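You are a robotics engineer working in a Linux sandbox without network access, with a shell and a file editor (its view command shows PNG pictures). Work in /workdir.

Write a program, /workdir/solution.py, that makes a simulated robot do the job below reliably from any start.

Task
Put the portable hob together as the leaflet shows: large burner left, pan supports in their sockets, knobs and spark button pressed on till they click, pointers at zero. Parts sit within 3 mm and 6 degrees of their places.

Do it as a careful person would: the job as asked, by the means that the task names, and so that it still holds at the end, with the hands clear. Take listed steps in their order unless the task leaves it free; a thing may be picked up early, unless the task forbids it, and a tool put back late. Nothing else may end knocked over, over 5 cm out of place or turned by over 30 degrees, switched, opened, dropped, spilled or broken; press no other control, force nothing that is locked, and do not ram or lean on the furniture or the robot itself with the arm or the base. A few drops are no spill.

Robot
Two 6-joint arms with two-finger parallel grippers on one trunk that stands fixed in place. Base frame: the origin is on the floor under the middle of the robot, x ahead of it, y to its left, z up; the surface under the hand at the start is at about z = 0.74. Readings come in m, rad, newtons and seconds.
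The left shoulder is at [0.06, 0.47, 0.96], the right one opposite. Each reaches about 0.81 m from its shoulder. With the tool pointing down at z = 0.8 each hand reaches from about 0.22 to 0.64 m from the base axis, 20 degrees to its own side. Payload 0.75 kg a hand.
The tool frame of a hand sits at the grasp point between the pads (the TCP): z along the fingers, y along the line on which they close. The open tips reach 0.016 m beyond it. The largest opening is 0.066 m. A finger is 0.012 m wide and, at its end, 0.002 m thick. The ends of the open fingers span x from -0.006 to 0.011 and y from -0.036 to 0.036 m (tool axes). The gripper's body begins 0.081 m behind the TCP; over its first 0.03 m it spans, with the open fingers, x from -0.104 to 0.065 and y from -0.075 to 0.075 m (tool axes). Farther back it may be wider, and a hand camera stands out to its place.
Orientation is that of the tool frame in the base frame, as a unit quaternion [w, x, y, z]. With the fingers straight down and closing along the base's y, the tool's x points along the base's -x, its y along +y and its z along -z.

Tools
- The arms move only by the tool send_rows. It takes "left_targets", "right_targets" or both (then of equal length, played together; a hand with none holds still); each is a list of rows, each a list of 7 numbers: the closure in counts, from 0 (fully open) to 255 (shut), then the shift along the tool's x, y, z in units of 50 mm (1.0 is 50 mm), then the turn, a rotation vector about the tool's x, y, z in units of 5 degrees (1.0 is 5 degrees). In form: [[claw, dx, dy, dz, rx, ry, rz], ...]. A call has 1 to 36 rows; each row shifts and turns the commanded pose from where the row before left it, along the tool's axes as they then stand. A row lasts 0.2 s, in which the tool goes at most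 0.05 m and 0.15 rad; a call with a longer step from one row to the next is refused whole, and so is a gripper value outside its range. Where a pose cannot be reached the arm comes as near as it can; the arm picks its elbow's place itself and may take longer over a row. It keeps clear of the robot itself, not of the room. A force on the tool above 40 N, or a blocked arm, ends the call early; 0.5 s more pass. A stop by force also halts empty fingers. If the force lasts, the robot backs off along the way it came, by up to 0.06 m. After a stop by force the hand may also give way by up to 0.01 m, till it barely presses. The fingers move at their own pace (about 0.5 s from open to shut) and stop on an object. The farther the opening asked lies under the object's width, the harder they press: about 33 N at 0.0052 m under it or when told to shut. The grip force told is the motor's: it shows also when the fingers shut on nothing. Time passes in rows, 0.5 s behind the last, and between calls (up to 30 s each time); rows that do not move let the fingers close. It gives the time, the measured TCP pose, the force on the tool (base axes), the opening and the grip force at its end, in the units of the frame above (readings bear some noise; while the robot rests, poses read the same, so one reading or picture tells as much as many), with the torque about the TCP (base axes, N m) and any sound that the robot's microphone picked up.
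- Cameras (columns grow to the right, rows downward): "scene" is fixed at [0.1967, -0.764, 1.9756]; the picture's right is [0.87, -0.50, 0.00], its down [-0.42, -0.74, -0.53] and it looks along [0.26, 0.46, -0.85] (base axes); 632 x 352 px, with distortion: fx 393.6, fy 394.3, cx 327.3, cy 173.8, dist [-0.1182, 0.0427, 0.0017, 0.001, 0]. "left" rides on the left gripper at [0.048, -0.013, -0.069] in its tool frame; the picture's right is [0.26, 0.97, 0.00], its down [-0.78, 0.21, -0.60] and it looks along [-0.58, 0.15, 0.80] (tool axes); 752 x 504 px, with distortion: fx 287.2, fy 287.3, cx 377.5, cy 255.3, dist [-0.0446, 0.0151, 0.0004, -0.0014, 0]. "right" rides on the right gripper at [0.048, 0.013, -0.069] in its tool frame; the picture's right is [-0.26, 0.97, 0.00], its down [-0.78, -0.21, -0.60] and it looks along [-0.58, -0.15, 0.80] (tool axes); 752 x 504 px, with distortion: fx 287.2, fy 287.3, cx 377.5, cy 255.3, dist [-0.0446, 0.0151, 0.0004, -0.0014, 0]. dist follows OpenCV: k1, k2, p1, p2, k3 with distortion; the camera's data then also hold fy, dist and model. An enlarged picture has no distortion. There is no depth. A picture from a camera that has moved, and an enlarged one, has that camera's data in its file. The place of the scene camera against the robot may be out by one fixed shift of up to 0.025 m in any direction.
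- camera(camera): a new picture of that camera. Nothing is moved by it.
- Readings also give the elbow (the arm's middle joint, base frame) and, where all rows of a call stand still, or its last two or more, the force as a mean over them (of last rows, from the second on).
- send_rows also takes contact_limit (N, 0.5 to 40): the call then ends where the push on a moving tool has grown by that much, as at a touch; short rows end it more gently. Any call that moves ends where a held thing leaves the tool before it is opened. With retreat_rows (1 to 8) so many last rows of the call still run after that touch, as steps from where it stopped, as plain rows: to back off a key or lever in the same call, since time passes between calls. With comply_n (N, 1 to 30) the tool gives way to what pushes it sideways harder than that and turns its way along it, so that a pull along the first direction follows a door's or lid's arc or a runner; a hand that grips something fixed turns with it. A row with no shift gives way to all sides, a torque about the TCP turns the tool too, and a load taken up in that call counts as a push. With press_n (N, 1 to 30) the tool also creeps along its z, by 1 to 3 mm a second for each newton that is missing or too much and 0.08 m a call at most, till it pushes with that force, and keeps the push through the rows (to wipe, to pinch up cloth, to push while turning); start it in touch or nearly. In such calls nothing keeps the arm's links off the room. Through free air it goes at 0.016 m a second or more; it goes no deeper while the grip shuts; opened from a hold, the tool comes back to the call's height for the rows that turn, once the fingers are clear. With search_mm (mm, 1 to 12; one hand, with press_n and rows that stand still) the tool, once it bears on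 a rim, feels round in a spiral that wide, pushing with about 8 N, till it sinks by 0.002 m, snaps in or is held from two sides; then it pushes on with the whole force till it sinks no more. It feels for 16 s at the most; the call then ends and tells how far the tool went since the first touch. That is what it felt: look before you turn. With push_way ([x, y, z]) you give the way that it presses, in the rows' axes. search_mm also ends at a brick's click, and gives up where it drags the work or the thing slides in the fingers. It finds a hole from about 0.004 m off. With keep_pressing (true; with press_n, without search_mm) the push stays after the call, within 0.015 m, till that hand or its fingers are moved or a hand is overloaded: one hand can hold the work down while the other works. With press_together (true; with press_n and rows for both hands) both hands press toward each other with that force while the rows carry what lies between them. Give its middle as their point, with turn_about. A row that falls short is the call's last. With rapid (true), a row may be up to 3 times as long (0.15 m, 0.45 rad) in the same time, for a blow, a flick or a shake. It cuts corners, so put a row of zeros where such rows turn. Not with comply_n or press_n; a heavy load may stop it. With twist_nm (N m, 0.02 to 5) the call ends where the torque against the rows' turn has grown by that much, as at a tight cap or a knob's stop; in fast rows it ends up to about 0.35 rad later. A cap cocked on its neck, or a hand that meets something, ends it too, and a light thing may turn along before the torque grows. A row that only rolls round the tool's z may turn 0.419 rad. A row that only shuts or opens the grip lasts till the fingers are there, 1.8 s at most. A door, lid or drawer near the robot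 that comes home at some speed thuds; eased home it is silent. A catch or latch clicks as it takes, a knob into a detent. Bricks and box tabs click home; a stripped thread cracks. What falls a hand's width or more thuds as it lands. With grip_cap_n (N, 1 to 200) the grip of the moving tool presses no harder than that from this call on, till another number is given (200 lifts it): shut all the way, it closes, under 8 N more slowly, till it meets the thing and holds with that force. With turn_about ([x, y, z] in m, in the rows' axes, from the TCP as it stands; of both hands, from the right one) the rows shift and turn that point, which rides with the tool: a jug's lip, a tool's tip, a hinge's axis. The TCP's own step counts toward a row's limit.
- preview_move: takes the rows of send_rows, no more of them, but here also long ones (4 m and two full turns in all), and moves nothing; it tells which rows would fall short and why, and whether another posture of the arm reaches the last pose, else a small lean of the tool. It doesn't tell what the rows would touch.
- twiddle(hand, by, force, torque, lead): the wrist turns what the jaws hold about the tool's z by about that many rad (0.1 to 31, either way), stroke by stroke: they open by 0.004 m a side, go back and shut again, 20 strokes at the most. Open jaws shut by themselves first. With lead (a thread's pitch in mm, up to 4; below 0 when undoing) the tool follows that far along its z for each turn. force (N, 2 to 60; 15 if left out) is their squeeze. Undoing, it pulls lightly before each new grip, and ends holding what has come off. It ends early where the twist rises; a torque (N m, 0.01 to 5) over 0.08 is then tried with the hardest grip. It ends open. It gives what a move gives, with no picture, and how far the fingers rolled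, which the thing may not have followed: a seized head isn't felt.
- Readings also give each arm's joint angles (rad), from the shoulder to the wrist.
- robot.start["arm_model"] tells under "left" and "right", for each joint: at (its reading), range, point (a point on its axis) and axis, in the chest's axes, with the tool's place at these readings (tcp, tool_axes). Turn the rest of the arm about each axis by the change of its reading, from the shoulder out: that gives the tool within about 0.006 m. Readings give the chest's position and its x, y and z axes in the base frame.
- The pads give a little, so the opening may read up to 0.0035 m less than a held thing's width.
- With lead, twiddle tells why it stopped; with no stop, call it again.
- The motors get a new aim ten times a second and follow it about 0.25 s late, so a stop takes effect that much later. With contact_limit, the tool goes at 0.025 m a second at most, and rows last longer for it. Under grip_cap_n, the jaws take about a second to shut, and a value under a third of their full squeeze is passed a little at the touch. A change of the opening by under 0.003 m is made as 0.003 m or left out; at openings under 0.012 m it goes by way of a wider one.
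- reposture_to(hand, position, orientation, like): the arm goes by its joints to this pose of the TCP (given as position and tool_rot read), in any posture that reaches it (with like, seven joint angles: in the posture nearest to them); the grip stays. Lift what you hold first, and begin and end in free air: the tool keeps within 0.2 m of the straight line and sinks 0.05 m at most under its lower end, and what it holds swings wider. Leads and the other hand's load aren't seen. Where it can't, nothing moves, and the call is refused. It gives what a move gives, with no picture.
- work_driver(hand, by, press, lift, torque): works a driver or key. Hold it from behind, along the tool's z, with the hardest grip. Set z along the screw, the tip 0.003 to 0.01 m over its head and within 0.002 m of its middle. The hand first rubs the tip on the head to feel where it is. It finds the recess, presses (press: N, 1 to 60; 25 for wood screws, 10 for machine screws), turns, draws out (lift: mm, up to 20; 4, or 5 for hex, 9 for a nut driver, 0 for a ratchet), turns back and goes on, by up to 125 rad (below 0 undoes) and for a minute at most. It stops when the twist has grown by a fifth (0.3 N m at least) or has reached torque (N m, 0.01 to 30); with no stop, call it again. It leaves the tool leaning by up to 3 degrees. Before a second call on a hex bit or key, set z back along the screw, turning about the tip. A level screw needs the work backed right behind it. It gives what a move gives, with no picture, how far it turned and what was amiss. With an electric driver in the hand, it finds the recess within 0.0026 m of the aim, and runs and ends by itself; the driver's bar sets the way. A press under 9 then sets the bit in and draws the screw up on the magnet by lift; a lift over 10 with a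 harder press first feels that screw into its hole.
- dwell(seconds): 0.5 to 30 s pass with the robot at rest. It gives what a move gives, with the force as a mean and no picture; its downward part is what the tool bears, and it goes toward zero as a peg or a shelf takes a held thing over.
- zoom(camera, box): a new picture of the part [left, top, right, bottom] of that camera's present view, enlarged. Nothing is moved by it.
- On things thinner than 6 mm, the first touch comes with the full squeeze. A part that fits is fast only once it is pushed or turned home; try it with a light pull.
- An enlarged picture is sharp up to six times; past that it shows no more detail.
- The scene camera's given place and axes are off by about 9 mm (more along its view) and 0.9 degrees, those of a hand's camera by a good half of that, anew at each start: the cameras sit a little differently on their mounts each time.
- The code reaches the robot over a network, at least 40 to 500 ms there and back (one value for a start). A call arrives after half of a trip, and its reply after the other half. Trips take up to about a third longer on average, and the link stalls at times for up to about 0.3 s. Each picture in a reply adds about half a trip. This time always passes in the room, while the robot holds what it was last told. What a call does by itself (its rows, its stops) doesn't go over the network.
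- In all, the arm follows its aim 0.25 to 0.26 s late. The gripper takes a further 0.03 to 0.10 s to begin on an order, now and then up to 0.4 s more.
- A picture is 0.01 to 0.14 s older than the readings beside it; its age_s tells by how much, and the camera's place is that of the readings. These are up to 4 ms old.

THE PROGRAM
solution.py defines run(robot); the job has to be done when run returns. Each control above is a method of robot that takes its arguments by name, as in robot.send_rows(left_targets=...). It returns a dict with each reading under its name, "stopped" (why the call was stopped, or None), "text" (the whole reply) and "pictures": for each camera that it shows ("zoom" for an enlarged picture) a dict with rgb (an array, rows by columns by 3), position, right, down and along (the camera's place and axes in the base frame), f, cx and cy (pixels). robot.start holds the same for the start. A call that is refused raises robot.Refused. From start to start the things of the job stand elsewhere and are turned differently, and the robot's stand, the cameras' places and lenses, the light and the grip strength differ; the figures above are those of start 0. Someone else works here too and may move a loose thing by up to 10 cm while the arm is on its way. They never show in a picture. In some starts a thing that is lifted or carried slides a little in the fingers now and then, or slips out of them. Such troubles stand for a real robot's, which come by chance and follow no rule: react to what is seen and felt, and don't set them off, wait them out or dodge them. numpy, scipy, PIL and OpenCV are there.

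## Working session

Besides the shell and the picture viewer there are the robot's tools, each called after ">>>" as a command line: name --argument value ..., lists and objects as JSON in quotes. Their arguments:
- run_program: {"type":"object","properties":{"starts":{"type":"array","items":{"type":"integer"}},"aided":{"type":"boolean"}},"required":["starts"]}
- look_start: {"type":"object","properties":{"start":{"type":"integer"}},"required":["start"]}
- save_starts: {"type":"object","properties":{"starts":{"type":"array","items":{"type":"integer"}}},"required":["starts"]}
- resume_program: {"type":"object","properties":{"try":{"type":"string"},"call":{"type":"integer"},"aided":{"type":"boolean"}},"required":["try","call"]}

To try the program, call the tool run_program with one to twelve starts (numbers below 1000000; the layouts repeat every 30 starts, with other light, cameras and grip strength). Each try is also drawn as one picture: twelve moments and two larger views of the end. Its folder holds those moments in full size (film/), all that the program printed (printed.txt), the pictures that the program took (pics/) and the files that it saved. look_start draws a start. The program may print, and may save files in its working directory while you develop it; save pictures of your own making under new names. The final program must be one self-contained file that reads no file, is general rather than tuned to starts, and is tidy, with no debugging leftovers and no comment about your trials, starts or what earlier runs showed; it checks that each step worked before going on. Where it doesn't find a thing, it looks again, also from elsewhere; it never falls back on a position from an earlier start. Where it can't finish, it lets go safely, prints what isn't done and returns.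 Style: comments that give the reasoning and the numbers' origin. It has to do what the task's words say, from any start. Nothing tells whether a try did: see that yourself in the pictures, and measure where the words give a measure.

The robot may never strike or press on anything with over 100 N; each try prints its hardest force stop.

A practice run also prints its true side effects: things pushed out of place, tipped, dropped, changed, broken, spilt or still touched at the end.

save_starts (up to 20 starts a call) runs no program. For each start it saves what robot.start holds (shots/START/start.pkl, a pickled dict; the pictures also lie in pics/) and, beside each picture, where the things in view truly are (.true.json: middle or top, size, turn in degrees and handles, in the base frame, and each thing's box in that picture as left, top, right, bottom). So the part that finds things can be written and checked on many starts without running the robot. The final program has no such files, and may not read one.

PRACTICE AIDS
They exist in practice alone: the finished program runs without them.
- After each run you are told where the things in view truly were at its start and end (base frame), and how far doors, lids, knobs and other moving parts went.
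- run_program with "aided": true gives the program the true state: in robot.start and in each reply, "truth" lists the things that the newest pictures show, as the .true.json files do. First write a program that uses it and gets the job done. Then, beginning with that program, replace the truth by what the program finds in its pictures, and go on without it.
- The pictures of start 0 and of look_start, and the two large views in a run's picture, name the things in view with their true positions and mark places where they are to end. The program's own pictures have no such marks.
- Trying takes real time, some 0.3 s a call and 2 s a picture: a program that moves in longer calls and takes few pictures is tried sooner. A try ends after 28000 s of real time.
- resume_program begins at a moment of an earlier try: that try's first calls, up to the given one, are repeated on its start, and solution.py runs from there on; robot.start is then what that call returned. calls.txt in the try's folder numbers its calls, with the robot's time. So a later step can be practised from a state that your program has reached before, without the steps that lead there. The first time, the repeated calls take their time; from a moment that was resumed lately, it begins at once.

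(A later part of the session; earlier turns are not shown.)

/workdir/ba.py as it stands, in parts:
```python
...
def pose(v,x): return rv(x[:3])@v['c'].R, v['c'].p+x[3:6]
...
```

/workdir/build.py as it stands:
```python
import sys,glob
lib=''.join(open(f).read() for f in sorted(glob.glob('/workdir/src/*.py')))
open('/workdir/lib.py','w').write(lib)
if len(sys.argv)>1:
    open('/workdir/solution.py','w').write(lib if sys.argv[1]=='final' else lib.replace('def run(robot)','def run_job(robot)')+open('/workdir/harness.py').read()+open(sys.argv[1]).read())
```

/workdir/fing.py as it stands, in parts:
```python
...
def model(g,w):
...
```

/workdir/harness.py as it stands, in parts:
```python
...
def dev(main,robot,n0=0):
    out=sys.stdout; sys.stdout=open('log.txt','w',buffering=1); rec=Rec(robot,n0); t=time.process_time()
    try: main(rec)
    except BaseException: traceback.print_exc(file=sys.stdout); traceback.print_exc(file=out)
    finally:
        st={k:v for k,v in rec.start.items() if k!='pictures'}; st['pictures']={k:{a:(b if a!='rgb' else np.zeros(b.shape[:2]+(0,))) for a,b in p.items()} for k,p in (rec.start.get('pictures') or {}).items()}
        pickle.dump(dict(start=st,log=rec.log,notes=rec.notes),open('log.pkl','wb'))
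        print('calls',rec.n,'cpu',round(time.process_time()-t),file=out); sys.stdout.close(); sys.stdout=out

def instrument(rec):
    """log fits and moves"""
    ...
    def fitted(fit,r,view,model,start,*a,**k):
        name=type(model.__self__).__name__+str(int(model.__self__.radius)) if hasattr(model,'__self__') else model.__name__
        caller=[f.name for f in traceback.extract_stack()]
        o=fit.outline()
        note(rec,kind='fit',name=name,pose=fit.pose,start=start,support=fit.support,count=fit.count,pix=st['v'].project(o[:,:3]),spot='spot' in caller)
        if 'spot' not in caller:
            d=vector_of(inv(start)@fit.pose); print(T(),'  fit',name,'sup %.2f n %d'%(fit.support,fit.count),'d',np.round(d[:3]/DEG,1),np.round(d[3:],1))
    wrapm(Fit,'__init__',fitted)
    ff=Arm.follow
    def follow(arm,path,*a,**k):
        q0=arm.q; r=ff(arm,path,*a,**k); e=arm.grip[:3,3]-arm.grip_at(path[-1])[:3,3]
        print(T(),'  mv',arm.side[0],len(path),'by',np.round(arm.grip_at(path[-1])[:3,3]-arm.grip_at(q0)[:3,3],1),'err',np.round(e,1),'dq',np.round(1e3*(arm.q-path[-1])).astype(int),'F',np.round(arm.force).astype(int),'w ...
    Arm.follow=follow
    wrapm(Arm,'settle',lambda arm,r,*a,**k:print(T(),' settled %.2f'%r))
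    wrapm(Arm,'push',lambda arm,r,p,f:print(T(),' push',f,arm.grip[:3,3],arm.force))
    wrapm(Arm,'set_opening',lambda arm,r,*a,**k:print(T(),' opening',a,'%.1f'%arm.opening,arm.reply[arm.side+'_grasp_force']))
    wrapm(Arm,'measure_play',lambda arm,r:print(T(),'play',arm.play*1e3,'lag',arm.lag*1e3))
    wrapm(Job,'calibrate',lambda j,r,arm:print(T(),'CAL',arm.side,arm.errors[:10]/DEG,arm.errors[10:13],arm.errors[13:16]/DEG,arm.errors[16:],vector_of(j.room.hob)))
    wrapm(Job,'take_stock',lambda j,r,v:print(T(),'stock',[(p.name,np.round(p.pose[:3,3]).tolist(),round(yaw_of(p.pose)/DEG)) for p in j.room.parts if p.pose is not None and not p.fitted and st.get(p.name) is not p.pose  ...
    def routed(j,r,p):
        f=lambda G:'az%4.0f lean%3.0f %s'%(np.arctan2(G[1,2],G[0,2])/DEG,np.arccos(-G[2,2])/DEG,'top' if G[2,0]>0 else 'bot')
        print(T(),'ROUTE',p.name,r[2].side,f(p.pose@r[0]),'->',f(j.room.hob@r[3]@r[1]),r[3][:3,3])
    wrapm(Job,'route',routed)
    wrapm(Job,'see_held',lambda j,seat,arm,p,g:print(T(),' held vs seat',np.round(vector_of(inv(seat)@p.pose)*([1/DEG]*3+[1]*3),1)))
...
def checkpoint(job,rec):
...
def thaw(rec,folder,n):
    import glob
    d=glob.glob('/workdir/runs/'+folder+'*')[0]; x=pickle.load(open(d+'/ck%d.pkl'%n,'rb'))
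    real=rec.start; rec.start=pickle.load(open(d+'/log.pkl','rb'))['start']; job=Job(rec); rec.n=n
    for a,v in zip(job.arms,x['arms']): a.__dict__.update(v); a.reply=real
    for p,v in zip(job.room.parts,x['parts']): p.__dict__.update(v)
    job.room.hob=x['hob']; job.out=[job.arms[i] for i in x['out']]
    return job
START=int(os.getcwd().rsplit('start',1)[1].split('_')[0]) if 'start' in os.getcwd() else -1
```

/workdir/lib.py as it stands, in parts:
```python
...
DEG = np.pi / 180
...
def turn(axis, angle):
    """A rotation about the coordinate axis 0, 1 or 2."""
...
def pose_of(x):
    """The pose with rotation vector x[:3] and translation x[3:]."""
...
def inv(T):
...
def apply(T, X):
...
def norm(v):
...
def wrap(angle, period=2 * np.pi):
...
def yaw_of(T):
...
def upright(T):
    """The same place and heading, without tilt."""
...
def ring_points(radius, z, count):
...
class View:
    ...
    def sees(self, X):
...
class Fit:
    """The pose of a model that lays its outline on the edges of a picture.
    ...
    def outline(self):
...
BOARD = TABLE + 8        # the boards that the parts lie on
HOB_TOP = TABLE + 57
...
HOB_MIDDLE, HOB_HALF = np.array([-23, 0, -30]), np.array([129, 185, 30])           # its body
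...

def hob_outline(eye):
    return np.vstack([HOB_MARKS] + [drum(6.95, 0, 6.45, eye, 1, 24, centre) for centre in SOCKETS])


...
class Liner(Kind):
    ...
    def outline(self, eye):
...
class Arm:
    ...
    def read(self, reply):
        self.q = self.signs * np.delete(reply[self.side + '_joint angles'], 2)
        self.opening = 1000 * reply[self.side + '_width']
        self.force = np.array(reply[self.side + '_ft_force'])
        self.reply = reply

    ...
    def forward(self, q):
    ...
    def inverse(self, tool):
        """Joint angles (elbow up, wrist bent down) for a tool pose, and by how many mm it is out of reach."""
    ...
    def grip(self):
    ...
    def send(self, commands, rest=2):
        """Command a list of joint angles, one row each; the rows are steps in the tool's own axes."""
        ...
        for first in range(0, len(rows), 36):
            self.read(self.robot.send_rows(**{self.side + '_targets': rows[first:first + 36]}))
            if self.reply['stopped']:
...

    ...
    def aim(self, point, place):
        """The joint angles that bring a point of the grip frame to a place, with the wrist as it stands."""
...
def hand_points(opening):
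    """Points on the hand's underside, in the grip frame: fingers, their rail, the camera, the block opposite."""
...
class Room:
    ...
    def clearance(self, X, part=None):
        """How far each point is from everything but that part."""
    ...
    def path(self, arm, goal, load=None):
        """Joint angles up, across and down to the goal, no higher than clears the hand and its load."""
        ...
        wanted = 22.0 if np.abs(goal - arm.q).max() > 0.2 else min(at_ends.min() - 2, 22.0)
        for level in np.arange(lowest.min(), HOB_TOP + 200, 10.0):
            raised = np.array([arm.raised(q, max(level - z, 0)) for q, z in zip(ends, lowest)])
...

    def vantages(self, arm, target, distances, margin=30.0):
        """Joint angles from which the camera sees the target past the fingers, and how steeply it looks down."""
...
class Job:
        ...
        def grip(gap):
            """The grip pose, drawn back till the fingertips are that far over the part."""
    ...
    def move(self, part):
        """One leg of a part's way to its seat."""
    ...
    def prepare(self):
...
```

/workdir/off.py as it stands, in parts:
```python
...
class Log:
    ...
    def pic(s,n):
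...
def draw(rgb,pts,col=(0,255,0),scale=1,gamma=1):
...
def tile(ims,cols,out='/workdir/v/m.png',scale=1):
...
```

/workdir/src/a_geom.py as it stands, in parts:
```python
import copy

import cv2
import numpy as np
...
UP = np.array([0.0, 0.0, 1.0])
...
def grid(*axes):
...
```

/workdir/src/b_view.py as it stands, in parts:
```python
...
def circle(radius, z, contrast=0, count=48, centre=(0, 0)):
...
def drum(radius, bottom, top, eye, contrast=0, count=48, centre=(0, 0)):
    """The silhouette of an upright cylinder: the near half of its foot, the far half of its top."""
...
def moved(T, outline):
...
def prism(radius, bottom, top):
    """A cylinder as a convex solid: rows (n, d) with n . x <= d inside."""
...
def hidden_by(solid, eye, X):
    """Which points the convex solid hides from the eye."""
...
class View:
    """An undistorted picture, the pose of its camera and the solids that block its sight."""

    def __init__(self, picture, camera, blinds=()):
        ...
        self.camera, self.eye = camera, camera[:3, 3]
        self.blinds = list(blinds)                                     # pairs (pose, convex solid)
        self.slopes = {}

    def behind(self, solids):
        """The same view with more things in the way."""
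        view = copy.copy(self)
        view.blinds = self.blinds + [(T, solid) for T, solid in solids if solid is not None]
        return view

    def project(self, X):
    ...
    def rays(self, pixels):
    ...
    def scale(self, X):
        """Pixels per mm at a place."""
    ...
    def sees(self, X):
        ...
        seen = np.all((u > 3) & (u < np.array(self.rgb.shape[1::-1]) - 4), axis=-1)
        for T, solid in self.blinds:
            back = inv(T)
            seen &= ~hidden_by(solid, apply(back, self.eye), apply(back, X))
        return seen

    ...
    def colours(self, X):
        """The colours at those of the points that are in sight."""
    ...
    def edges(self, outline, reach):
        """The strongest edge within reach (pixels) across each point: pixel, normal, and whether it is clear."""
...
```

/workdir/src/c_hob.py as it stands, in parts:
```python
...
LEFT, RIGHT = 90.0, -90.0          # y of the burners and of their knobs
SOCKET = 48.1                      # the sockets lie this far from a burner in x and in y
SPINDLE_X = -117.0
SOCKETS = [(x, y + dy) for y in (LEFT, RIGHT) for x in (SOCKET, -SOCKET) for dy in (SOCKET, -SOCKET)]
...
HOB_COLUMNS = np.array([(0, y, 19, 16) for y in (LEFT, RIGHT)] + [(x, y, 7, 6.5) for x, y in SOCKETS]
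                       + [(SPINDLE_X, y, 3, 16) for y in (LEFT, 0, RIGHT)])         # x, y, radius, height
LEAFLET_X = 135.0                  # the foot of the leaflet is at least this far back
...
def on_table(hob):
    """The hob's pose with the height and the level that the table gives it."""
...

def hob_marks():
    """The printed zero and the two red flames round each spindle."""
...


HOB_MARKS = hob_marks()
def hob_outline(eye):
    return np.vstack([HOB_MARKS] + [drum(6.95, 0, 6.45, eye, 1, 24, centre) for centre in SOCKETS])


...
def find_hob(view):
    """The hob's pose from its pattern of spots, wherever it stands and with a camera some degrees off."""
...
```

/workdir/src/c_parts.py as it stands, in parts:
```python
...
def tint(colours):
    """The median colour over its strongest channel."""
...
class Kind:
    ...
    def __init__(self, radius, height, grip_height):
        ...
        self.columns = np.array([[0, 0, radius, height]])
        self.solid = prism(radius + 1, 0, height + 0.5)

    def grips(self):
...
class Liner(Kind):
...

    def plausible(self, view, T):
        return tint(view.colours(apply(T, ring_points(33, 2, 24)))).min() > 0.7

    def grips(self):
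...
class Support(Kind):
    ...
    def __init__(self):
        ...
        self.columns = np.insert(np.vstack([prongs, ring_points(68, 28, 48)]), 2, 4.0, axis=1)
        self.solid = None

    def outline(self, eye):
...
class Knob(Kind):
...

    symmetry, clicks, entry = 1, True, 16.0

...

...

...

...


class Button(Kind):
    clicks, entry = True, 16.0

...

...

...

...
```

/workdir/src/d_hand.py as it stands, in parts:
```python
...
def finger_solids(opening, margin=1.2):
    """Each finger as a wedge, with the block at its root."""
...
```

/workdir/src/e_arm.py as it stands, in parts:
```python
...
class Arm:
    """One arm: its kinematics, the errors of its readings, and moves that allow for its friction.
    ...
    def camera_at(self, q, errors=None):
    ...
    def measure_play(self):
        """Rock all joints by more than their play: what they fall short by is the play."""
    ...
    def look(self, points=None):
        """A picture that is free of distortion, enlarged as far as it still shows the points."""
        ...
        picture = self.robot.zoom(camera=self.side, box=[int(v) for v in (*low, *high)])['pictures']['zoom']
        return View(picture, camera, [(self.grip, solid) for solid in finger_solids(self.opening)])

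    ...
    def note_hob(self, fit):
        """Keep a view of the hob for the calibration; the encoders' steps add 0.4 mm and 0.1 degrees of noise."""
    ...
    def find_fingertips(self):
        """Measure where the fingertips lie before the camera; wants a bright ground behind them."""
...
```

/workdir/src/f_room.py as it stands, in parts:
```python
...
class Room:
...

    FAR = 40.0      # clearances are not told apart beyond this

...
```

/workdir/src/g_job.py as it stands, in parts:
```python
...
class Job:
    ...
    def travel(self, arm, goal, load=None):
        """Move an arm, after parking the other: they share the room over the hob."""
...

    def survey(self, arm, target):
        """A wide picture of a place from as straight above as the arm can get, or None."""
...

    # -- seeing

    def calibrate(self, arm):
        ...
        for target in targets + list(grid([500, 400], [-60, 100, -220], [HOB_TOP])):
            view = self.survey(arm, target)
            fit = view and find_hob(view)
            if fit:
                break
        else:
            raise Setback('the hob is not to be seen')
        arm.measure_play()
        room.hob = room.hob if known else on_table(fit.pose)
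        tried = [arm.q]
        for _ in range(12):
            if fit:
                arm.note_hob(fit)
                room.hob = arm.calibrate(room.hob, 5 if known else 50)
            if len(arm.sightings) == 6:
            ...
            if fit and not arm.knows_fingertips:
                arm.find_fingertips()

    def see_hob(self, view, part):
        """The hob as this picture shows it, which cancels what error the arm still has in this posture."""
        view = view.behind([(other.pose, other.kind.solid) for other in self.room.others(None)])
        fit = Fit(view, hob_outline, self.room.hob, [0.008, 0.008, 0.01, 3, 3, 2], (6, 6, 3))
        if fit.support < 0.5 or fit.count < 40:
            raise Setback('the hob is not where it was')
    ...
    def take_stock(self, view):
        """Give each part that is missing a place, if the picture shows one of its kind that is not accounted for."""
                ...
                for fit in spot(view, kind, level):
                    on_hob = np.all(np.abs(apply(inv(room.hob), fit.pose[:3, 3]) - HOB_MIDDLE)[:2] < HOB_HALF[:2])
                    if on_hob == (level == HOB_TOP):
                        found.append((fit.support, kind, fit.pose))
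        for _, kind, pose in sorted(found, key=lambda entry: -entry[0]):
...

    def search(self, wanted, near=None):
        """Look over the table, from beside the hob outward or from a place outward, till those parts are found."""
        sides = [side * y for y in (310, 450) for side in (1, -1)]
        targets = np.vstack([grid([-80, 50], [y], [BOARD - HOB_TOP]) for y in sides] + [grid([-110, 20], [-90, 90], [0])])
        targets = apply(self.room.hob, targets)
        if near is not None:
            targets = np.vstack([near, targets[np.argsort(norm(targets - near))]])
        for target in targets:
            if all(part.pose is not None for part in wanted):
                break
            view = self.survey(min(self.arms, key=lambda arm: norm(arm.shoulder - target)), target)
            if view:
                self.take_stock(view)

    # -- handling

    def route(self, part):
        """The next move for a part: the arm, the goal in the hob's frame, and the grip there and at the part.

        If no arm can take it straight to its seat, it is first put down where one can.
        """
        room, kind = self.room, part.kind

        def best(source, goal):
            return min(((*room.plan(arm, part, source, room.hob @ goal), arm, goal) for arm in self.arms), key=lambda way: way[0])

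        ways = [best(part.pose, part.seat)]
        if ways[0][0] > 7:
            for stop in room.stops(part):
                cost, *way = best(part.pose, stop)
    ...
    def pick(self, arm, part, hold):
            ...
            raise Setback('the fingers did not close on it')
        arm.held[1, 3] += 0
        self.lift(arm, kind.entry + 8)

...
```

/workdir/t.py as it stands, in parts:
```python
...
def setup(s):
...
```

```bash
cd /workdir && python - <<'E'
s=open('src/f_room.py').read()
s=s.replace("for level in np.arange(lowest.min(), HOB_TOP + 200, 10.0):","for level in lowest.min() + np.arange(0, 260, 10):")
open('src/f_room.py','w').write(s)
s=open('harness.py').read()
s=s.replace("except BaseException: traceback.print_exc(file=sys.stdout); traceback.print_exc(file=out)","except BaseException as e: traceback.print_exc(file=sys.stdout); print(repr(e),file=out)")
open('harness.py','w').write(s)
E
cat > mock.py <<'E'
"""python mock.py START : runs solution.py against a fake robot with stubbed vision"""
import sys,os,pickle,json,numpy as np,types
sys.path.insert(0,'/workdir')
from t import setup
s=int(sys.argv[1]); d=f'/tmp/mock/m_start{s}'; os.makedirs(d,exist_ok=True)
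tarms,world=setup(s); start=pickle.load(open(f'/workdir/shots/{s}/start.pkl','rb'))
os.chdir(d); S=types.ModuleType('S'); exec(compile(open('/workdir/solution.py').read(),'solution.py','exec'),S.__dict__)
from lib import *
rng=np.random.default_rng(s); opts=sys.argv[2:]
class Fake:
    class Refused(Exception): pass
    def __init__(r):
        r.start=start; r.A={a.side:a for a in tarms}; r.t=0; r.hold={}; r.worst=99; r.pics=0; r.calls=0
        for a in tarms: a.cmd=a.forward(a.q); a.w=66; a.lag=np.array([0,19,12,0,2,0])/1e3
    def reply(r,stopped=None,text=''):
        o=dict(stopped=stopped,text=text,time_s=r.t,pictures={})
        for k,a in r.A.items(): o.update({k+'_joint angles':np.insert(a.signs*a.q,2,0),k+'_width':a.w/1e3,k+'_ft_force':[0,0,0],k+'_grasp_force':0})
        return o
    def go(r,a,j):
        c,short=a.inverse(a.cmd); c=c+j; old=a.q; a.q=np.clip(a.q,c+a.lag-a.PLAY,c+a.lag+a.PLAY)
        if np.abs(a.q-old).max()>0.4: print('MOCK joint jump',a.q,old)
        h=r.hold.get(a.side)
        if h:
            p,T=h; p.pose=a.grip@T
            for other in world.parts:
                seat=world.hob@other.seat
                if type(other.kind) is type(p.kind) and norm(seat[:2,3]-p.pose[:2,3])<4 and p.pose[2,3]<seat[2,3]-.3:
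                    a.q=a.aim(T[:3,3],np.r_[p.pose[:2,3],seat[2,3]]); p.pose=a.grip@T
        near=min(world.parts,key=lambda p:norm(p.pose[:2,3]-a.grip[:2,3])-(44 if p.kind.radius>50 else 0))
        c=world.clearance(apply(a.grip,hand_points(a.w)),h[0] if h else near).min()
        if c<0: print('MOCK touch %.1f'%c,a.side,a.grip[:3,3].round())
    def send_rows(r,**k):
        side='left' if 'left_targets' in k else 'right'; a=r.A[side]; rows=np.array(k[side+'_targets']); r.calls+=1
        assert 1<=len(rows)<=36 and norm(rows[:,1:4]).max()<=1 and norm(rows[:,4:]).max()*5*DEG<=.15 and np.isfinite(rows).all()
        j=rng.normal(size=6)*[1,1,2,2,2,2]/1e3; r.t+=.75+.2*len(rows); text=''
        for row in rows:
            want=66*(1-row[0]/255); h=r.hold.get(side)
            if h and want>h[0].kind.width+1:
                p=h[0]; p.pose=upright(p.pose); del r.hold[side]; h=None
            if not h and want<1 and a.w>want+1:
                for p in world.parts:
                    g=apply(inv(p.pose),a.grip[:3,3]); r0=51 if p.kind.radius==57.5 else 44 if p.kind.radius==71 else 0
                    if abs(norm(g[:2])-r0)<4 and abs(g[2]-p.kind.grip_height)<5: h=r.hold[side]=(p,inv(a.grip)@p.pose)
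            a.w=h[0].kind.width-.5 if h else want
            a.cmd=a.cmd@pose_of(np.r_[row[4:]*5*DEG,row[1:4]*50]); r.go(a,j)
            if h and h[0].kind.clicks and a.cmd[2,3]<a.forward(a.q)[2,3]-8: text='sound: a click'
            if h and 'drop' in opts and h[0].pose[2,3]>830 and rng.random()<.01:
                p=h[0]; T=upright(p.pose); on=np.all(np.abs(apply(inv(world.hob),T[:3,3])-HOB_MIDDLE)[:2]<HOB_HALF[:2]); T[2,3]=HOB_TOP if on else BOARD; p.pose=T; del r.hold[side]; a.w=0
                print('MOCK drop',p.name,T[:3,3]); return r.reply('the thing left the tool')
        return r.reply(text=text)
    def reposture_to(r,hand,position,orientation,like):
        a=r.A[hand]; a.cmd=a.forward(a.signs*np.delete(like,2)); r.go(a,0); r.t+=1; return r.reply()
    def zoom(r,camera,box):
        a=r.A[camera]; f,c,size=a.lens; assert 0<=box[0]<box[2]<=size[0] and 0<=box[1]<box[3]<=size[1],box
        k=size[0]/(box[2]-box[0]); r.t+=.4; r.pics+=1
        return dict(pictures=dict(zoom=dict(rgb=np.zeros((size[1],size[0],3),np.uint8),f=f*k,cx=(c[0]-box[0])*k,cy=(c[1]-box[1])*k)))
def same(a,b): return type(a).__name__==type(b).__name__ and a.radius==b.radius
def finit(f,view,model,start,sigma,span=(0,0,0)):
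    f.view,f.model,f.pose,f.support,f.count,f.information,f.spread=view,model,start,0,0,np.eye(6)*[1e6,1e6,1e6,9,9,9],np.ones(6)*.1
    if hasattr(model,'__self__'):
        k=model.__self__; c=[p.pose for p in world.parts if same(p.kind,k) and norm(p.pose[:3,3]-start[:3,3])<max(span)+5]
        if not c: return
        n=k.symmetry; y=yaw_of(inv(c[0])@start); f.pose=c[0]@turn(2,y-wrap(y,2*np.pi/n) if n else y)
    elif model.__name__=='hob_outline': f.pose=world.hob
    o=f.outline(); f.count=len(o); f.support=1. if f.count>=12 else 0
S.Fit.__init__=finit
S.find_hob=lambda v:(lambda f:f if f.count>120 else None)(S.Fit(v,S.hob_outline,world.hob,None))
S.spot=lambda v,k,level:[S.Fit(v,k.outline,p.pose,None) for p in world.parts if same(p.kind,k) and abs(p.pose[2,3]-level)<10 and v.sees(apply(p.pose,ring_points(k.radius,k.height,16))).mean()>.8]
for K in (S.Liner,S.Head,S.Ring,S.Cap,S.Support,S.Knob,S.Button): K.plausible=lambda *a:True
S.headings=lambda v,k,T:T
r=Fake(); S.run(r)
ok=[p.name for p in world.parts if not any(same(q.kind,p.kind) and norm((world.hob@p.seat)[:3,3]-q.pose[:3,3])<3 for q in world.parts)]
print('start',s,'time %.0f calls %d pics %d'%(r.t,r.calls,r.pics),'not seated:',ok)
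E
cat > xall.py <<'E'
def main(robot):
    instrument(robot); job=Job(robot); job.prepare(); checkpoint(job,robot)
    for part in job.room.parts:
        for leg in range(4):
            if part.fitted or part.pose is None: break
            job.move(part); checkpoint(job,robot)
def run(robot): dev(main,robot)
E
python build.py xall.py; time python mock.py 0; grep -E "ROUTE|MOCK|INSP|stock|Error|File" /tmp/mock/m_start0/log.txt | cut -c1-260; tail -3 /tmp/mock/m_start0/log.txt
```

```text
ValueError('attempt to get argmax of an empty sequence')
calls 9 cpu 1
start 0 time 14 calls 6 pics 1 not seated: ['right drip liner', 'left drip liner', 'small burner head', 'large burner head', 'large flame ring', 'small flame ring', 'large burner cap', 'small burner cap', 'left pan support', 'right pan support', 'right knob', 'spark button', 'left knob']
  File "solution.py", line 1350, in dev
  File "solution.py", line 1417, in main
  File "solution.py", line 1325, in prepare
  File "solution.py", line 1363, in g
  File "solution.py", line 1147, in calibrate
ValueError: attempt to get argmax of an empty sequence
    return bound(*args, **kwds)
ValueError: attempt to get argmax of an empty sequence
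real	0m2.198s
user	0m2.288s
sys	0m0.121s
```

```bash
cd /workdir && sed -i 's/FAR = 40.0 /FAR = 50.0 /' src/f_room.py && python build.py xall.py; time python mock.py 0; grep -E "ROUTE|MOCK|INSP|stock|Error|CAL" /tmp/mock/m_start0/log.txt | cut -c1-200; tail -3 /tmp/mock/m_start0/log.txt
```

```text
Setback('it is not where it was expected')
calls 79 cpu 19
start 0 time 168 calls 48 pics 29 not seated: ['right drip liner', 'left drip liner', 'small burner head', 'large burner head', 'large flame ring', 'small flame ring', 'large burner cap', 'small burner cap', 'left pan support', 'right pan support', 'right knob', 'spark button', 'left knob']
n22 t50 CAL right [ 0.    0.6   2.81  1.95 -1.01 -2.31 -0.07  0.92 -1.17 -4.89] [-0.    0.   16.06] [-1.32 -0.55 -0.47] [-2.55 -6.75  7.  ] [   0.      0.      0.06  582.81 -104.88  797.  ]
n42 t98 CAL left [-0.06  0.37  0.17  0.98  1.43  0.16  0.88  0.11  0.05 -1.75] [-0.54  0.15  4.65] [-0.35 -0.08 -0.03] [-2.4   3.11  7.63] [   0.      0.      0.05  582.32 -106.26  797.  ]
n44 t102 stock [('right drip liner', [617.0, 294.0, 748.0], 1), ('large burner head', [575.0, 168.0, 749.0], 1), ('right knob', [500.0, 161.0, 748.0], 26), ('spark button', [452.0, 200.0, 748.0], -89)
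n46 t105 stock [('small burner head', [660.0, 170.0, 749.0], 1)]
n49 t113 stock [('large flame ring', [567.0, -358.0, 748.0], 0), ('small burner cap', [649.0, -358.0, 748.0], 0), ('left pan support', [442.0, -482.0, 748.0], 45)]
n51 t115 stock [('large burner cap', [479.0, -358.0, 748.0], 0), ('right pan support', [612.0, -482.0, 748.0], 45)]
n54 t123 stock []
n56 t126 stock []
n59 t133 stock []
n61 t136 stock []
n63 t140 stock [('small flame ring', [402.0, -358.0, 748.0], 0)]
n65 t142 stock []
n67 t145 stock []
n69 t148 stock []
n69 t148 ROUTE right drip liner left az -84 lean 43 bot -> az -77 lean 43 bot [ 0. 90.  0.]
  File "solution.py", line 1167, in see_part
    raise Setback('it is not where it was expected')
S.Setback: it is not where it was expected
real	0m20.016s
user	0m20.183s
sys	0m0.252s
```

```bash
cd /workdir && python - <<'E'
from off import *
L=Log('009_start5'); ns=sorted(L.file); ims=[]
class R: start=L.start
for n,side in((ns[3],'right'),(ns[30],'left')):
    a=Arm(R,side); p=L.pic(n); v=View(p,a.camera_at(a.q),[(a.grip,s) for s in finger_solids(66)])
    u=grid(np.arange(0,752,12.),np.arange(0,504,12.)); X=v.eye+v.rays(u)*300
    v2=View(p,a.camera_at(a.q),[(a.grip,s) for s in finger_solids(0)])
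    im=draw(p['rgb'],u[~v.sees(X)]); im=draw(im,u[~v2.sees(X)]+4,(255,0,0)); ims.append(im)
tile(ims,2)
E
```

```text
Traceback (most recent call last):
  File "<stdin>", line 4, in <module>
IndexError: list index out of range
```

View /workdir/v/m.png

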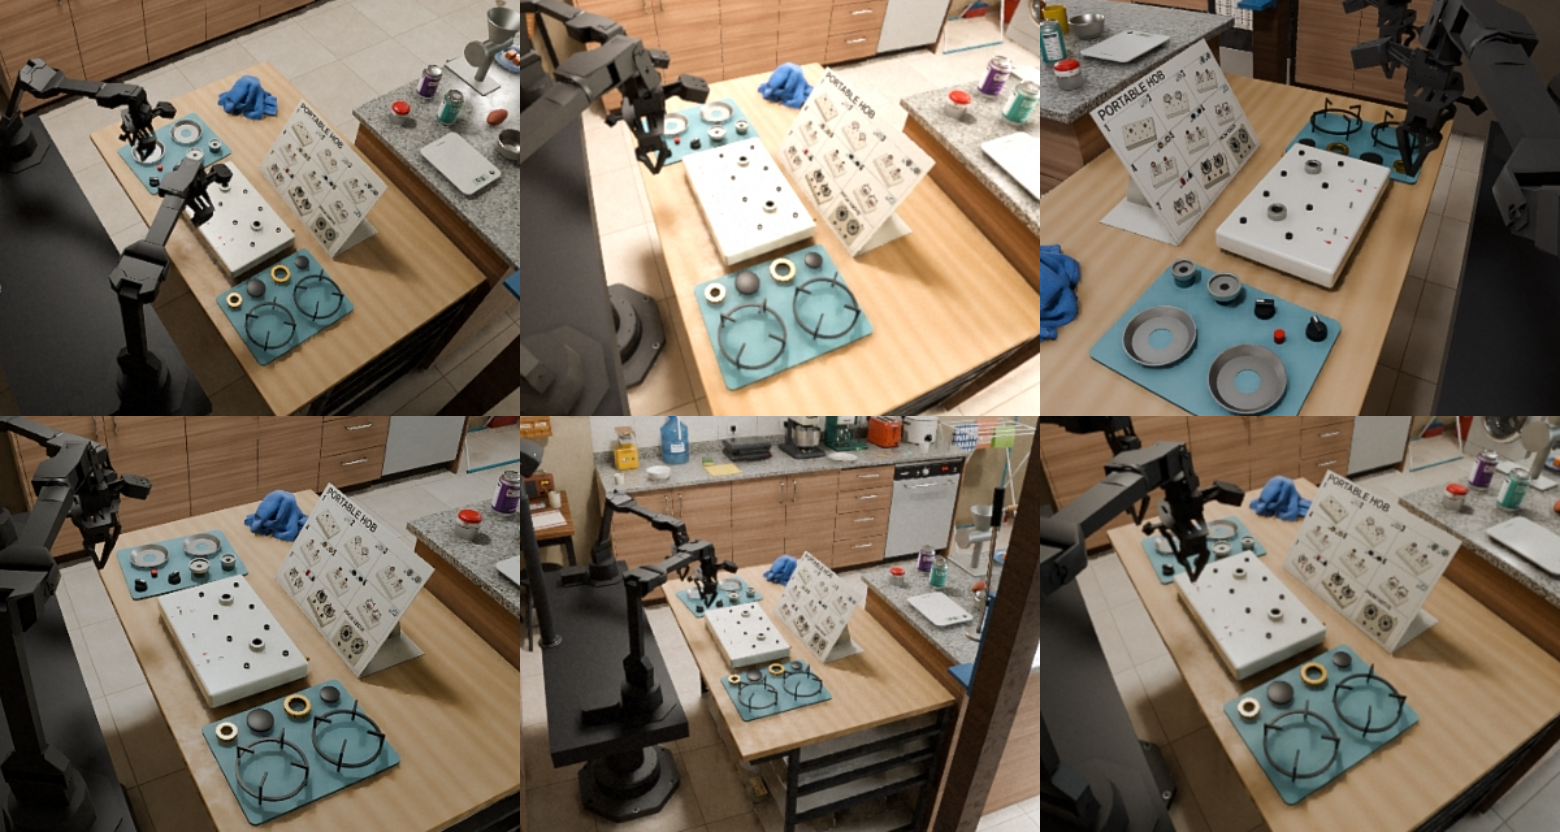

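```bash
cd /workdir && python - <<'E'
from off import *
L=Log('009_start5'); ns=sorted(L.file); ims=[]; print(len(ns))
class R: start=L.start
for n,side in((ns[3],'right'),(ns[-3],[l for l in L.log if l[0]==ns[-3]][0][2]['camera'])):
    a=Arm(R,side); p=L.pic(n); v=View(p,a.camera_at(a.q),[(a.grip,s) for s in finger_solids(66)])
    u=grid(np.arange(0,752,12.),np.arange(0,504,12.)); X=v.eye+v.rays(u)*300
    v2=View(p,a.camera_at(a.q),[(a.grip,s) for s in finger_solids(0)])
    im=draw(p['rgb'],u[~v.sees(X)]); im=draw(im,u[~v2.sees(X)]+4,(255,0,0)); ims.append(im)
tile(ims,2)
E
```

```text
28
```

View /workdir/v/m.png

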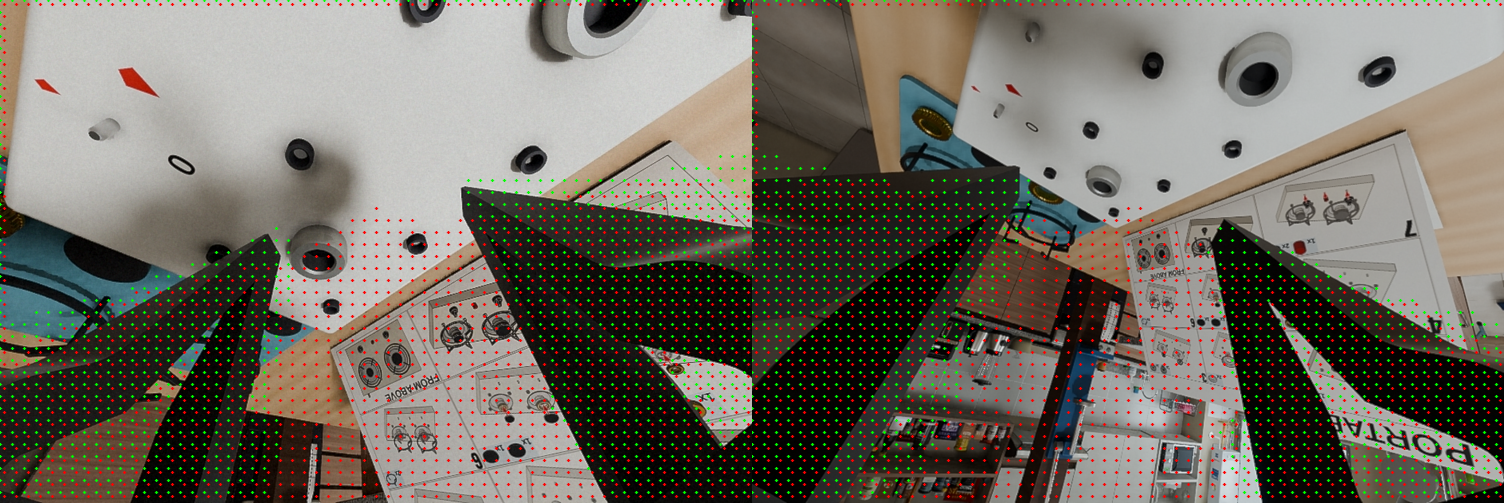

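```bash
cd /workdir && python - <<'E'
s=open('src/g_job.py').read()
a=s.index('    def search(self'); b=s.index('    # -- handling')
s=s[:a]+'''    def search(self, wanted, near=None):
        """Look over the table till those parts are found: first near a place, or else beside the hob."""
        room = self.room
        cells = grid(np.arange(-220, 141, 30), np.arange(-540, 541, 30), [0.0])
        beside = ~over_hob(cells)
        cells = apply(room.hob, cells + np.outer(beside, (BOARD - HOB_TOP) * UP))
        apart = norm(cells[:, None] - cells)
        if near is None:
            hope = np.where(beside & (apart[~beside].min(axis=0) < 290) & (np.abs(cells[:, 1] - room.hob[1, 3]) > 200), 1, 0.05)
        else:
            hope = 0.01 + np.exp(-(norm((cells - near)[:, :2]) / 110) ** 2)
        for _ in range(24):
            if all(part.pose is not None for part in wanted):
                break
            nearest = np.argmin([norm(cells - arm.shoulder) for arm in self.arms], axis=0)
            at_work = np.array([arm in self.out for arm in self.arms])
            best = np.argmax((apart < 100) @ hope * (1 + 2 * at_work[nearest]))
            arm = self.arms[nearest[best]]
            q, _ = room.vantages(arm, cells[best], [260, 320])
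            hope[apart[best] < 50] *= 0.5
            if len(q):
                seen = in_sight(arm.camera_at(q), cells)
                choice = np.argmax(seen @ hope * (1 - 0.04 * norm(q - arm.q)))
                hope[seen[choice]] *= 0.15
                arm.claw = 0.0
                self.travel(arm, q[choice])
                self.take_stock(arm.look())

'''+s[b:]
a=s.index('    def survey(self'); b=s.index('    # -- seeing')
s=s[:a]+s[b:]
s=s.replace('''            view = self.survey(arm, target)
            fit = view and find_hob(view)
            if fit:
                break
''','''            q, steepness = room.vantages(arm, target, [260])
            if len(q):
                self.travel(arm, q[np.argmax(5 * steepness - 0.3 * norm(q - arm.q))])
                fit = find_hob(arm.look())
                if fit:
                    break
''')
s=s.replace('''                    on_hob = np.all(np.abs(apply(inv(room.hob), fit.pose[:3, 3]) - HOB_MIDDLE)[:2] < HOB_HALF[:2])
                    if on_hob == (level == HOB_TOP):
''','''                    if over_hob(apply(inv(room.hob), fit.pose[:3, 3])) == (level == HOB_TOP):
''')
s=s.replace('''        arm.measure_play()
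        room.hob = room.hob if known else on_table(fit.pose)
        tried = [arm.q]
        for _ in range(12):
            if fit:
                arm.note_hob(fit)
''','''        room.hob = room.hob if known else on_table(fit.pose)
        tried = [arm.q]
        for _ in range(12):
            if fit:
                arm.note_hob(fit)
''').replace('''                arm.find_fingertips()
''','''                arm.find_fingertips()
        arm.measure_play()
''').replace("        arm.held[1, 3] += 0\n","")
open('src/g_job.py','w').write(s)
s=open('src/c_hob.py').read()
s=s.replace("def hob_marks():",'''def over_hob(X):
    """Which points, given in the hob's frame, lie over its top."""
    return np.all(np.abs(X - HOB_MIDDLE)[..., :2] < HOB_HALF[:2], axis=-1)


def hob_marks():''')
open('src/c_hob.py','w').write(s)
s=open('src/d_hand.py').read()
s+='''

def in_sight(cameras, X):
    """Which points a camera sees well: from above, and beyond the open fingers or between them."""
    c = apply(inv(cameras), X)
    across, down = np.abs(c[..., 0] / c[..., 2]), c[..., 1] / c[..., 2]
    free = np.where(down < -0.36, (across < 1.1) & (down > -0.76), (across < 0.2) & (down < 0.6))
    return free & (c[..., 2] > 0) & (cameras[:, None, 2, 3] - X[:, 2] > 0.75 * norm(c))
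'''
open('src/d_hand.py','w').write(s)
s=open('mock.py').read()
s=s.replace("k=size[0]/(box[2]-box[0]);","r.cam=a.camera_at(a.q); k=size[0]/(box[2]-box[0]);")
s=s.replace("    if hasattr(model,'__self__'):\n        k=model.__self__; c=[p.pose for p in world.parts if same(p.kind,k) and norm(p.pose[:3,3]-start[:3,3])<max(span)+5]","    E=view.camera@inv(r.cam)\n    if hasattr(model,'__self__'):\n        k=model.__self__; c=[E@p.pose for p in world.parts if same(p.kind,k) and norm((E@p.pose)[:3,3]-start[:3,3])<max(span)+5]")
s=s.replace("f.pose=world.hob\n","f.pose=E@world.hob\n")
open('mock.py','w').write(s)
E
python build.py xall.py; time python mock.py 0; grep -E "ROUTE|MOCK|INSP|stock|Error|CAL" /tmp/mock/m_start0/log.txt | cut -c1-200; tail -3 /tmp/mock/m_start0/log.txt
```

```text
Setback('the hob is not where it was')
calls 97 cpu 22
start 0 time 215 calls 66 pics 29 not seated: ['right drip liner', 'left drip liner', 'small burner head', 'large burner head', 'large flame ring', 'small flame ring', 'large burner cap', 'small burner cap', 'left pan support', 'right pan support', 'right knob', 'spark button', 'left knob']
n22 t49 CAL right [0. 0. 0. 0. 0. 0. 0. 0. 0. 0.] [0. 0. 0.] [0. 0. 0.] [0. 0. 0.] [   0.      0.      0.05  583.97 -104.8   797.  ]
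n42 t101 CAL left [0. 0. 0. 0. 0. 0. 0. 0. 0. 0.] [0. 0. 0.] [0. 0. 0.] [0. 0. 0.] [   0.      0.      0.05  583.97 -104.8   797.  ]
n44 t108 stock [('right drip liner', [457.0, 290.0, 748.0], 1), ('large burner head', [575.0, 168.0, 749.0], 1), ('right knob', [500.0, 161.0, 748.0], 26), ('spark button', [452.0, 200.0, 748.0], -89)
n46 t116 stock [('left drip liner', [617.0, 294.0, 748.0], 1), ('small burner head', [660.0, 170.0, 749.0], 1)]
n49 t123 stock [('large flame ring', [567.0, -358.0, 748.0], 0), ('small flame ring', [402.0, -358.0, 748.0], 0), ('small burner cap', [649.0, -358.0, 748.0], 0), ('left pan support', [612.0, -482.0, 
n51 t131 stock []
n53 t134 stock [('large burner cap', [479.0, -358.0, 748.0], 0)]
n55 t137 stock [('right pan support', [442.0, -482.0, 748.0], 45)]
n55 t137 ROUTE right drip liner left az-119 lean 43 bot -> az -77 lean 43 bot [ 0. 90.  0.]
MOCK touch -1.3 left [566.  35. 801.]
MOCK touch -6.9 left [562.  41. 795.]
MOCK touch -1.0 left [561.  46. 801.]
n84 t189 INSPECT right drip liner aside 1.1 above 0.1 turned 0.0 [580.13 -15.57 797.14]
n84 t189 ROUTE right drip liner right az   3 lean 43 top -> az -27 lean 43 bot [  0. -90.   0.]
  File "solution.py", line 1165, in see_hob
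    raise Setback('the hob is not where it was')
S.Setback: the hob is not where it was
real	0m21.793s
user	0m22.990s
sys	0m0.372s
```

```bash
cd /workdir && grep -n -B8 -A3 "touch -6.9" /tmp/mock/m_start0/log.txt | cut -c1-170; cat >> off.py <<'E'
def fitshape(views,shape,x0,free,reach=(3,2,1.5),show=True):
    """views: (view,pose); shape(x,eye)->outline; returns x"""
    x=np.array(x0,float); free=np.array(free)
    for rc in reach:
        data=[]
        for v,T in views:
            eye=apply(inv(T),v.eye); o=moved(T,shape(x,eye)); m=v.sees(o[:,:3])
            if m.sum()<6: continue
            pix,n,clear=v.edges(o[m],rc); m[m]=clear; data.append((v,T,eye,m,pix[clear],n[clear]))
        def res(y):
            z=x.copy(); z[free]=y
            return np.concatenate([np.sum((v.project(apply(T,shape(z,eye)[m,:3]))-pix)*n,1) for v,T,eye,m,pix,n in data])
        s=least_squares(res,x[free],loss='cauchy',f_scale=.4,diff_step=1e-4,x_scale=1); x[free]=s.x
    if show: print(x,'n',len(s.fun),'inl %.2f'%np.mean(np.abs(s.fun)<.8),'med %.2f'%np.median(np.abs(s.fun)))
    return x
E
cat > t2.py <<'E'
from off import *
views=[]
for d in('009_start0','009_start5','009_start13','009_start21'):
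    L=Log(d)
    class R: start=L.start
    for nt in L.notes:
        if nt['kind']=='view':
            a=Arm(R,nt['side']); g=nt['camera']@inv(a.grip_to_camera)
            v=View(L.pic(nt['n']),nt['camera'],[(g,s) for s in finger_solids(66,6)]); f=find_hob(v)
            if f and f.support>.85 and f.count>150 and len(views)<70: v.slopes={}; views.append((v,f.pose))
print(len(views))
for y in(90,-90):
    for r,z,c in((19,16,0),(12,16,0),(10.5,14.5,1)): fitshape(views,lambda x,e:circle(x[2],x[3],c,40,x[:2]),[.01,y,r,z],[0,1,2,3])
for y in(90,.01,-90):
    for x0 in(-117,-118.5,-120): fitshape(views,lambda x,e:drum(x[2],x[4],x[3],e,0,24,x[:2]),[x0,y,3,14,.01],[0,1,2,3])
fitshape(views,lambda x,e:np.vstack([circle(x[0],x[1],0,24,c) for c in SOCKETS]),[4,6.45],[0,1])
ims=[]
for v,T in sorted(views,key=lambda a:-a[0].scale(apply(a[1],np.array([-117,-90,0]))))[:40]:
    X=apply(T,np.array([[-117,-90,0],[-117,-90,16.]]))
    if v.sees(X).all() and len(ims)<8:
        u=v.project(X); c=u.mean(0).astype(int)
        if c.min()>30 and c[0]<720 and c[1]<470: ims.append(draw(v.rgb[c[1]-30:c[1]+30,c[0]-30:c[0]+30],u-c+30,scale=5))
tile(ims,4)
E
python t2.py
```

```text
148-  call 80 send_rows None ['']
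149-n80 t185   mv l 2 by [ -2.4   1.6 -23.6] err [ 0.9 -0.6  1. ] dq [ 0  1 -5  0  0  0] F [0 0 0] w 1.5
150-n81 t185   fit Liner57 sup 1.00 n 110 d [-0.  0. -0.] [ 0.  0. -0.]
151-n81 t185   fit hob_outline sup 1.00 n 63 d [-0. -0.  0.] [ 0.  0. -0.]
152-n81 t185  held vs seat [ 0.9  0.3 -0.1  0.2 -1.1  0.1]
153-  call 82 send_rows None ['']
154-n82 t186  opening (10.0,) 10.0 0
155-MOCK touch -1.3 left [566.  35. 801.]
156:MOCK touch -6.9 left [562.  41. 795.]
157-MOCK touch -1.0 left [561.  46. 801.]
158-  call 83 send_rows None ['']
159-n83 t189   mv l 1 by [-5.7 25.7 28.5] err [ -5.2   1.7 -14.9] dq [-2 18 10  0  0  0] F [0 0 0] w 10.0
70
[ 0.03 90.14 17.59 15.75] n 1905 inl 0.86 med 0.14
[ 0.09 90.21 11.49 15.84] n 1924 inl 0.79 med 0.34
[-0.21 90.17 10.44 14.52] n 1986 inl 0.79 med 0.38
[  0.01 -89.97  17.47  15.81] n 2012 inl 0.85 med 0.21
[  0.03 -89.92  11.6   16.03] n 2010 inl 0.80 med 0.27
[  0.12 -89.71  10.43  14.3 ] n 2050 inl 0.84 med 0.29
[-119.92   90.1     2.93   11.42    0.01] n 1164 inl 0.70 med 0.46
[-120.03   90.1     3.03   11.27    0.01] n 1142 inl 0.77 med 0.38
[-120.03   90.1     3.04   11.26    0.01] n 1142 inl 0.77 med 0.38
[-120.      0.11    3.01   11.24    0.01] n 1190 inl 0.80 med 0.30
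[-120.02    0.08    3.03   11.17    0.01] n 1186 inl 0.82 med 0.30
[-120.01    0.08    3.04   11.16    0.01] n 1187 inl 0.82 med 0.30
[-120.02  -89.7     2.88   11.76    0.01] n 1146 inl 0.84 med 0.26
[-120.03  -89.8     2.97   11.53    0.01] n 1139 inl 0.85 med 0.25
[-120.03  -89.8     2.97   11.52    0.01] n 1135 inl 0.85 med 0.25
[5.59 7.93] n 9217 inl 0.67 med 0.52
```

View /workdir/v/m.png

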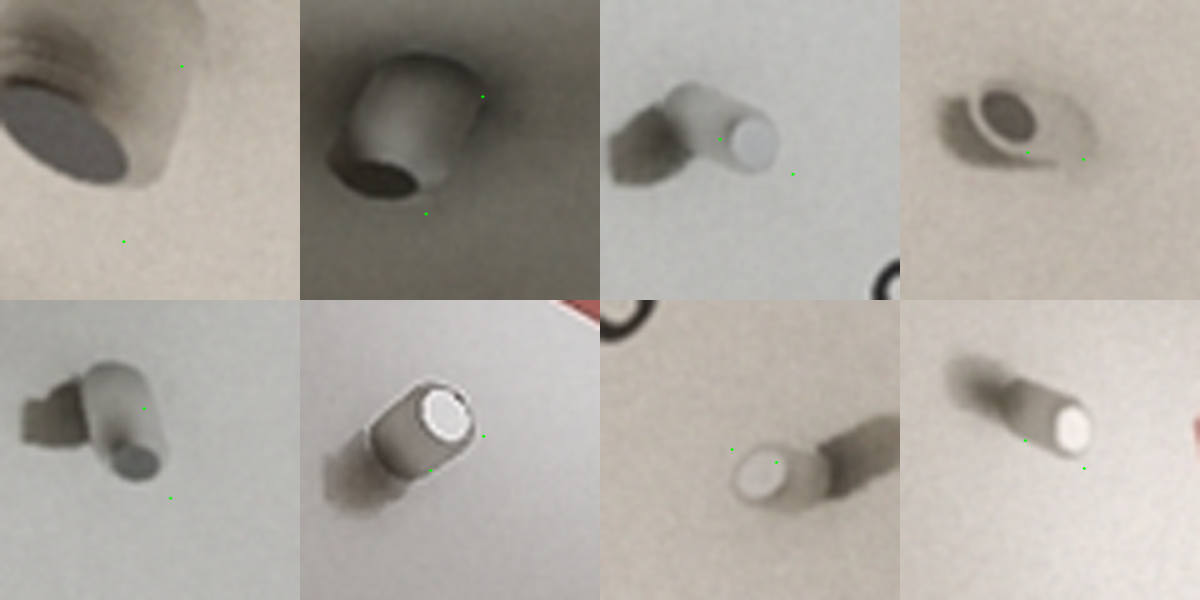

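```bash
cd /workdir && python - <<'E'
s=open('src/c_hob.py').read()
s=s.replace("SPINDLE_X = -117.0","SPINDLE_X = -120.0").replace("(SPINDLE_X, y, 3, 16)","(SPINDLE_X, y, 3, 12)")
s=s.replace('''    return np.vstack([HOB_MARKS] + [drum(6.95, 0, 6.45, eye, 1, 24, centre) for centre in SOCKETS])''','''    bosses = [circle(17.5, 15.8, 0, 32, (0, y)) for y in (LEFT, RIGHT)]
    return np.vstack([HOB_MARKS] + bosses + [drum(6.95, 0, 6.45, eye, 1, 32, centre) for centre in SOCKETS])''')
open('src/c_hob.py','w').write(s)
s=open('src/b_view.py').read()
s=s.replace('''    def behind(self, solids):''','''    def behind(self, blinds):''').replace("self.blinds + [(T, solid) for T, solid in solids if solid is not None]","self.blinds + blinds")
s=s.replace("# pairs (pose, convex solid)","# pairs of a pose and hides(eye, points)")
s=s.replace('''        for T, solid in self.blinds:
            back = inv(T)
            seen &= ~hidden_by(solid, apply(back, self.eye), apply(back, X))''','''        for T, hides in self.blinds:
            back = inv(T)
            seen &= ~hides(apply(back, self.eye), apply(back, X))''').replace("and the solids that block its sight","and the things that block its sight")
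open('src/b_view.py','w').write(s)
s=open('src/a_geom.py').read().replace("import copy\n","import copy\nfrom functools import partial\n")
open('src/a_geom.py','w').write(s)
s=open('src/e_arm.py').read()
s=s.replace("[(self.grip, solid) for solid in finger_solids(self.opening)]","[(self.grip, partial(hidden_by, solid)) for solid in finger_solids(self.opening)]")
open('src/e_arm.py','w').write(s)
s=open('src/c_parts.py').read()
s=s.replace("        self.solid = prism(radius + 1, 0, height + 0.5)\n",'''
    def hides(self, eye, X):
        return hidden_by(prism(self.radius + 1, 0, self.height + 0.5), eye, X)
''').replace("        self.solid = None\n",'''
    def hides(self, eye, X):
        return np.zeros(len(X), bool)          # its bars are thin
''')
s=s.replace('''    def plausible(self, view, T):
        return tint(view.colours(apply(T, ring_points(33, 2, 24)))).min() > 0.7
''','''    def hides(self, eye, X):
        on_floor = eye + (X - eye) * np.minimum((eye[2] - 2) / (eye[2] - X[:, 2:]), 1)
        return super().hides(eye, X) & (norm(on_floor[:, :2]) > 19)

    def plausible(self, view, T):
        return tint(view.colours(apply(T, ring_points(33, 2, 24)))).min() > 0.7
''')
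s=s.replace("symmetry, clicks, entry = 1, True, 16.0","symmetry, clicks, entry = 1, True, 12.0").replace("clicks, entry = True, 16.0","clicks, entry = True, 12.0")
open('src/c_parts.py','w').write(s)
s=open('src/g_job.py').read()
s=s.replace("other.kind.solid","other.kind.hides").replace("fit.count < 40","fit.count < 20")
open('src/g_job.py','w').write(s)
E
sed -n 128,150p /tmp/mock/m_start0/log.txt | grep -v "call " | cut -c1-170
```

```text
n71 t170   mv l 1 by [ -0.8   0.2 -24.4] err [ 0.  -0.   0.1] dq [ 1  0  0 -2  1  2] F [0 0 0] w 1.5
n72 t170   fit Liner57 sup 1.00 n 110 d [-0. -0.  0.] [0. 0. 0.]
n72 t170   fit hob_outline sup 1.00 n 60 d [-0. -0.  0.] [0. 0. 0.]
n72 t170  held vs seat [-0.   0.1 -0.  -0.  -0.  21.2]
n73 t172   mv l 1 by [ 0.7 -0.4 -1.2] err [ 3.6 -1.9  6.7] dq [  0  -2 -15   2   0   0] F [0 0 0] w 1.5
n74 t174   mv l 1 by [-3.2  2.  -5.6] err [-1.   0.6 -1.8] dq [0 0 5 0 0 0] F [0 0 0] w 1.5
n75 t175   mv l 1 by [ 1.  -0.6  1.8] err [ 1.9 -1.2  3.3] dq [ 0  0 -9  0  0  1] F [0 0 0] w 1.5
n76 t177   mv l 1 by [-1.9  1.2 -3.3] err [-2.8  1.7 -4.7] dq [ 0  0 12  0  0  1] F [0 0 0] w 1.5
n77 t178   mv l 1 by [ 2.8 -1.7  4.7] err [ 1.5 -1.5  3.3] dq [ 0  0 -7 -4  0  0] F [0 0 0] w 1.5
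n78 t180   mv l 1 by [-2.1  1.3 -4.5] err [-2.2  1.5 -3.6] dq [ 0 -1 10  2  0  0] F [0 0 0] w 1.5
n79 t182   mv l 1 by [ 2.4 -1.4  4. ] err [ 1.8 -1.1  3.1] dq [ 0  0 -8  0  0  0] F [0 0 0] w 1.5
n79 t182  settled 1.47
n80 t185   mv l 2 by [ -2.4   1.6 -23.6] err [ 0.9 -0.6  1. ] dq [ 0  1 -5  0  0  0] F [0 0 0] w 1.5
n81 t185   fit Liner57 sup 1.00 n 110 d [-0.  0. -0.] [ 0.  0. -0.]
```

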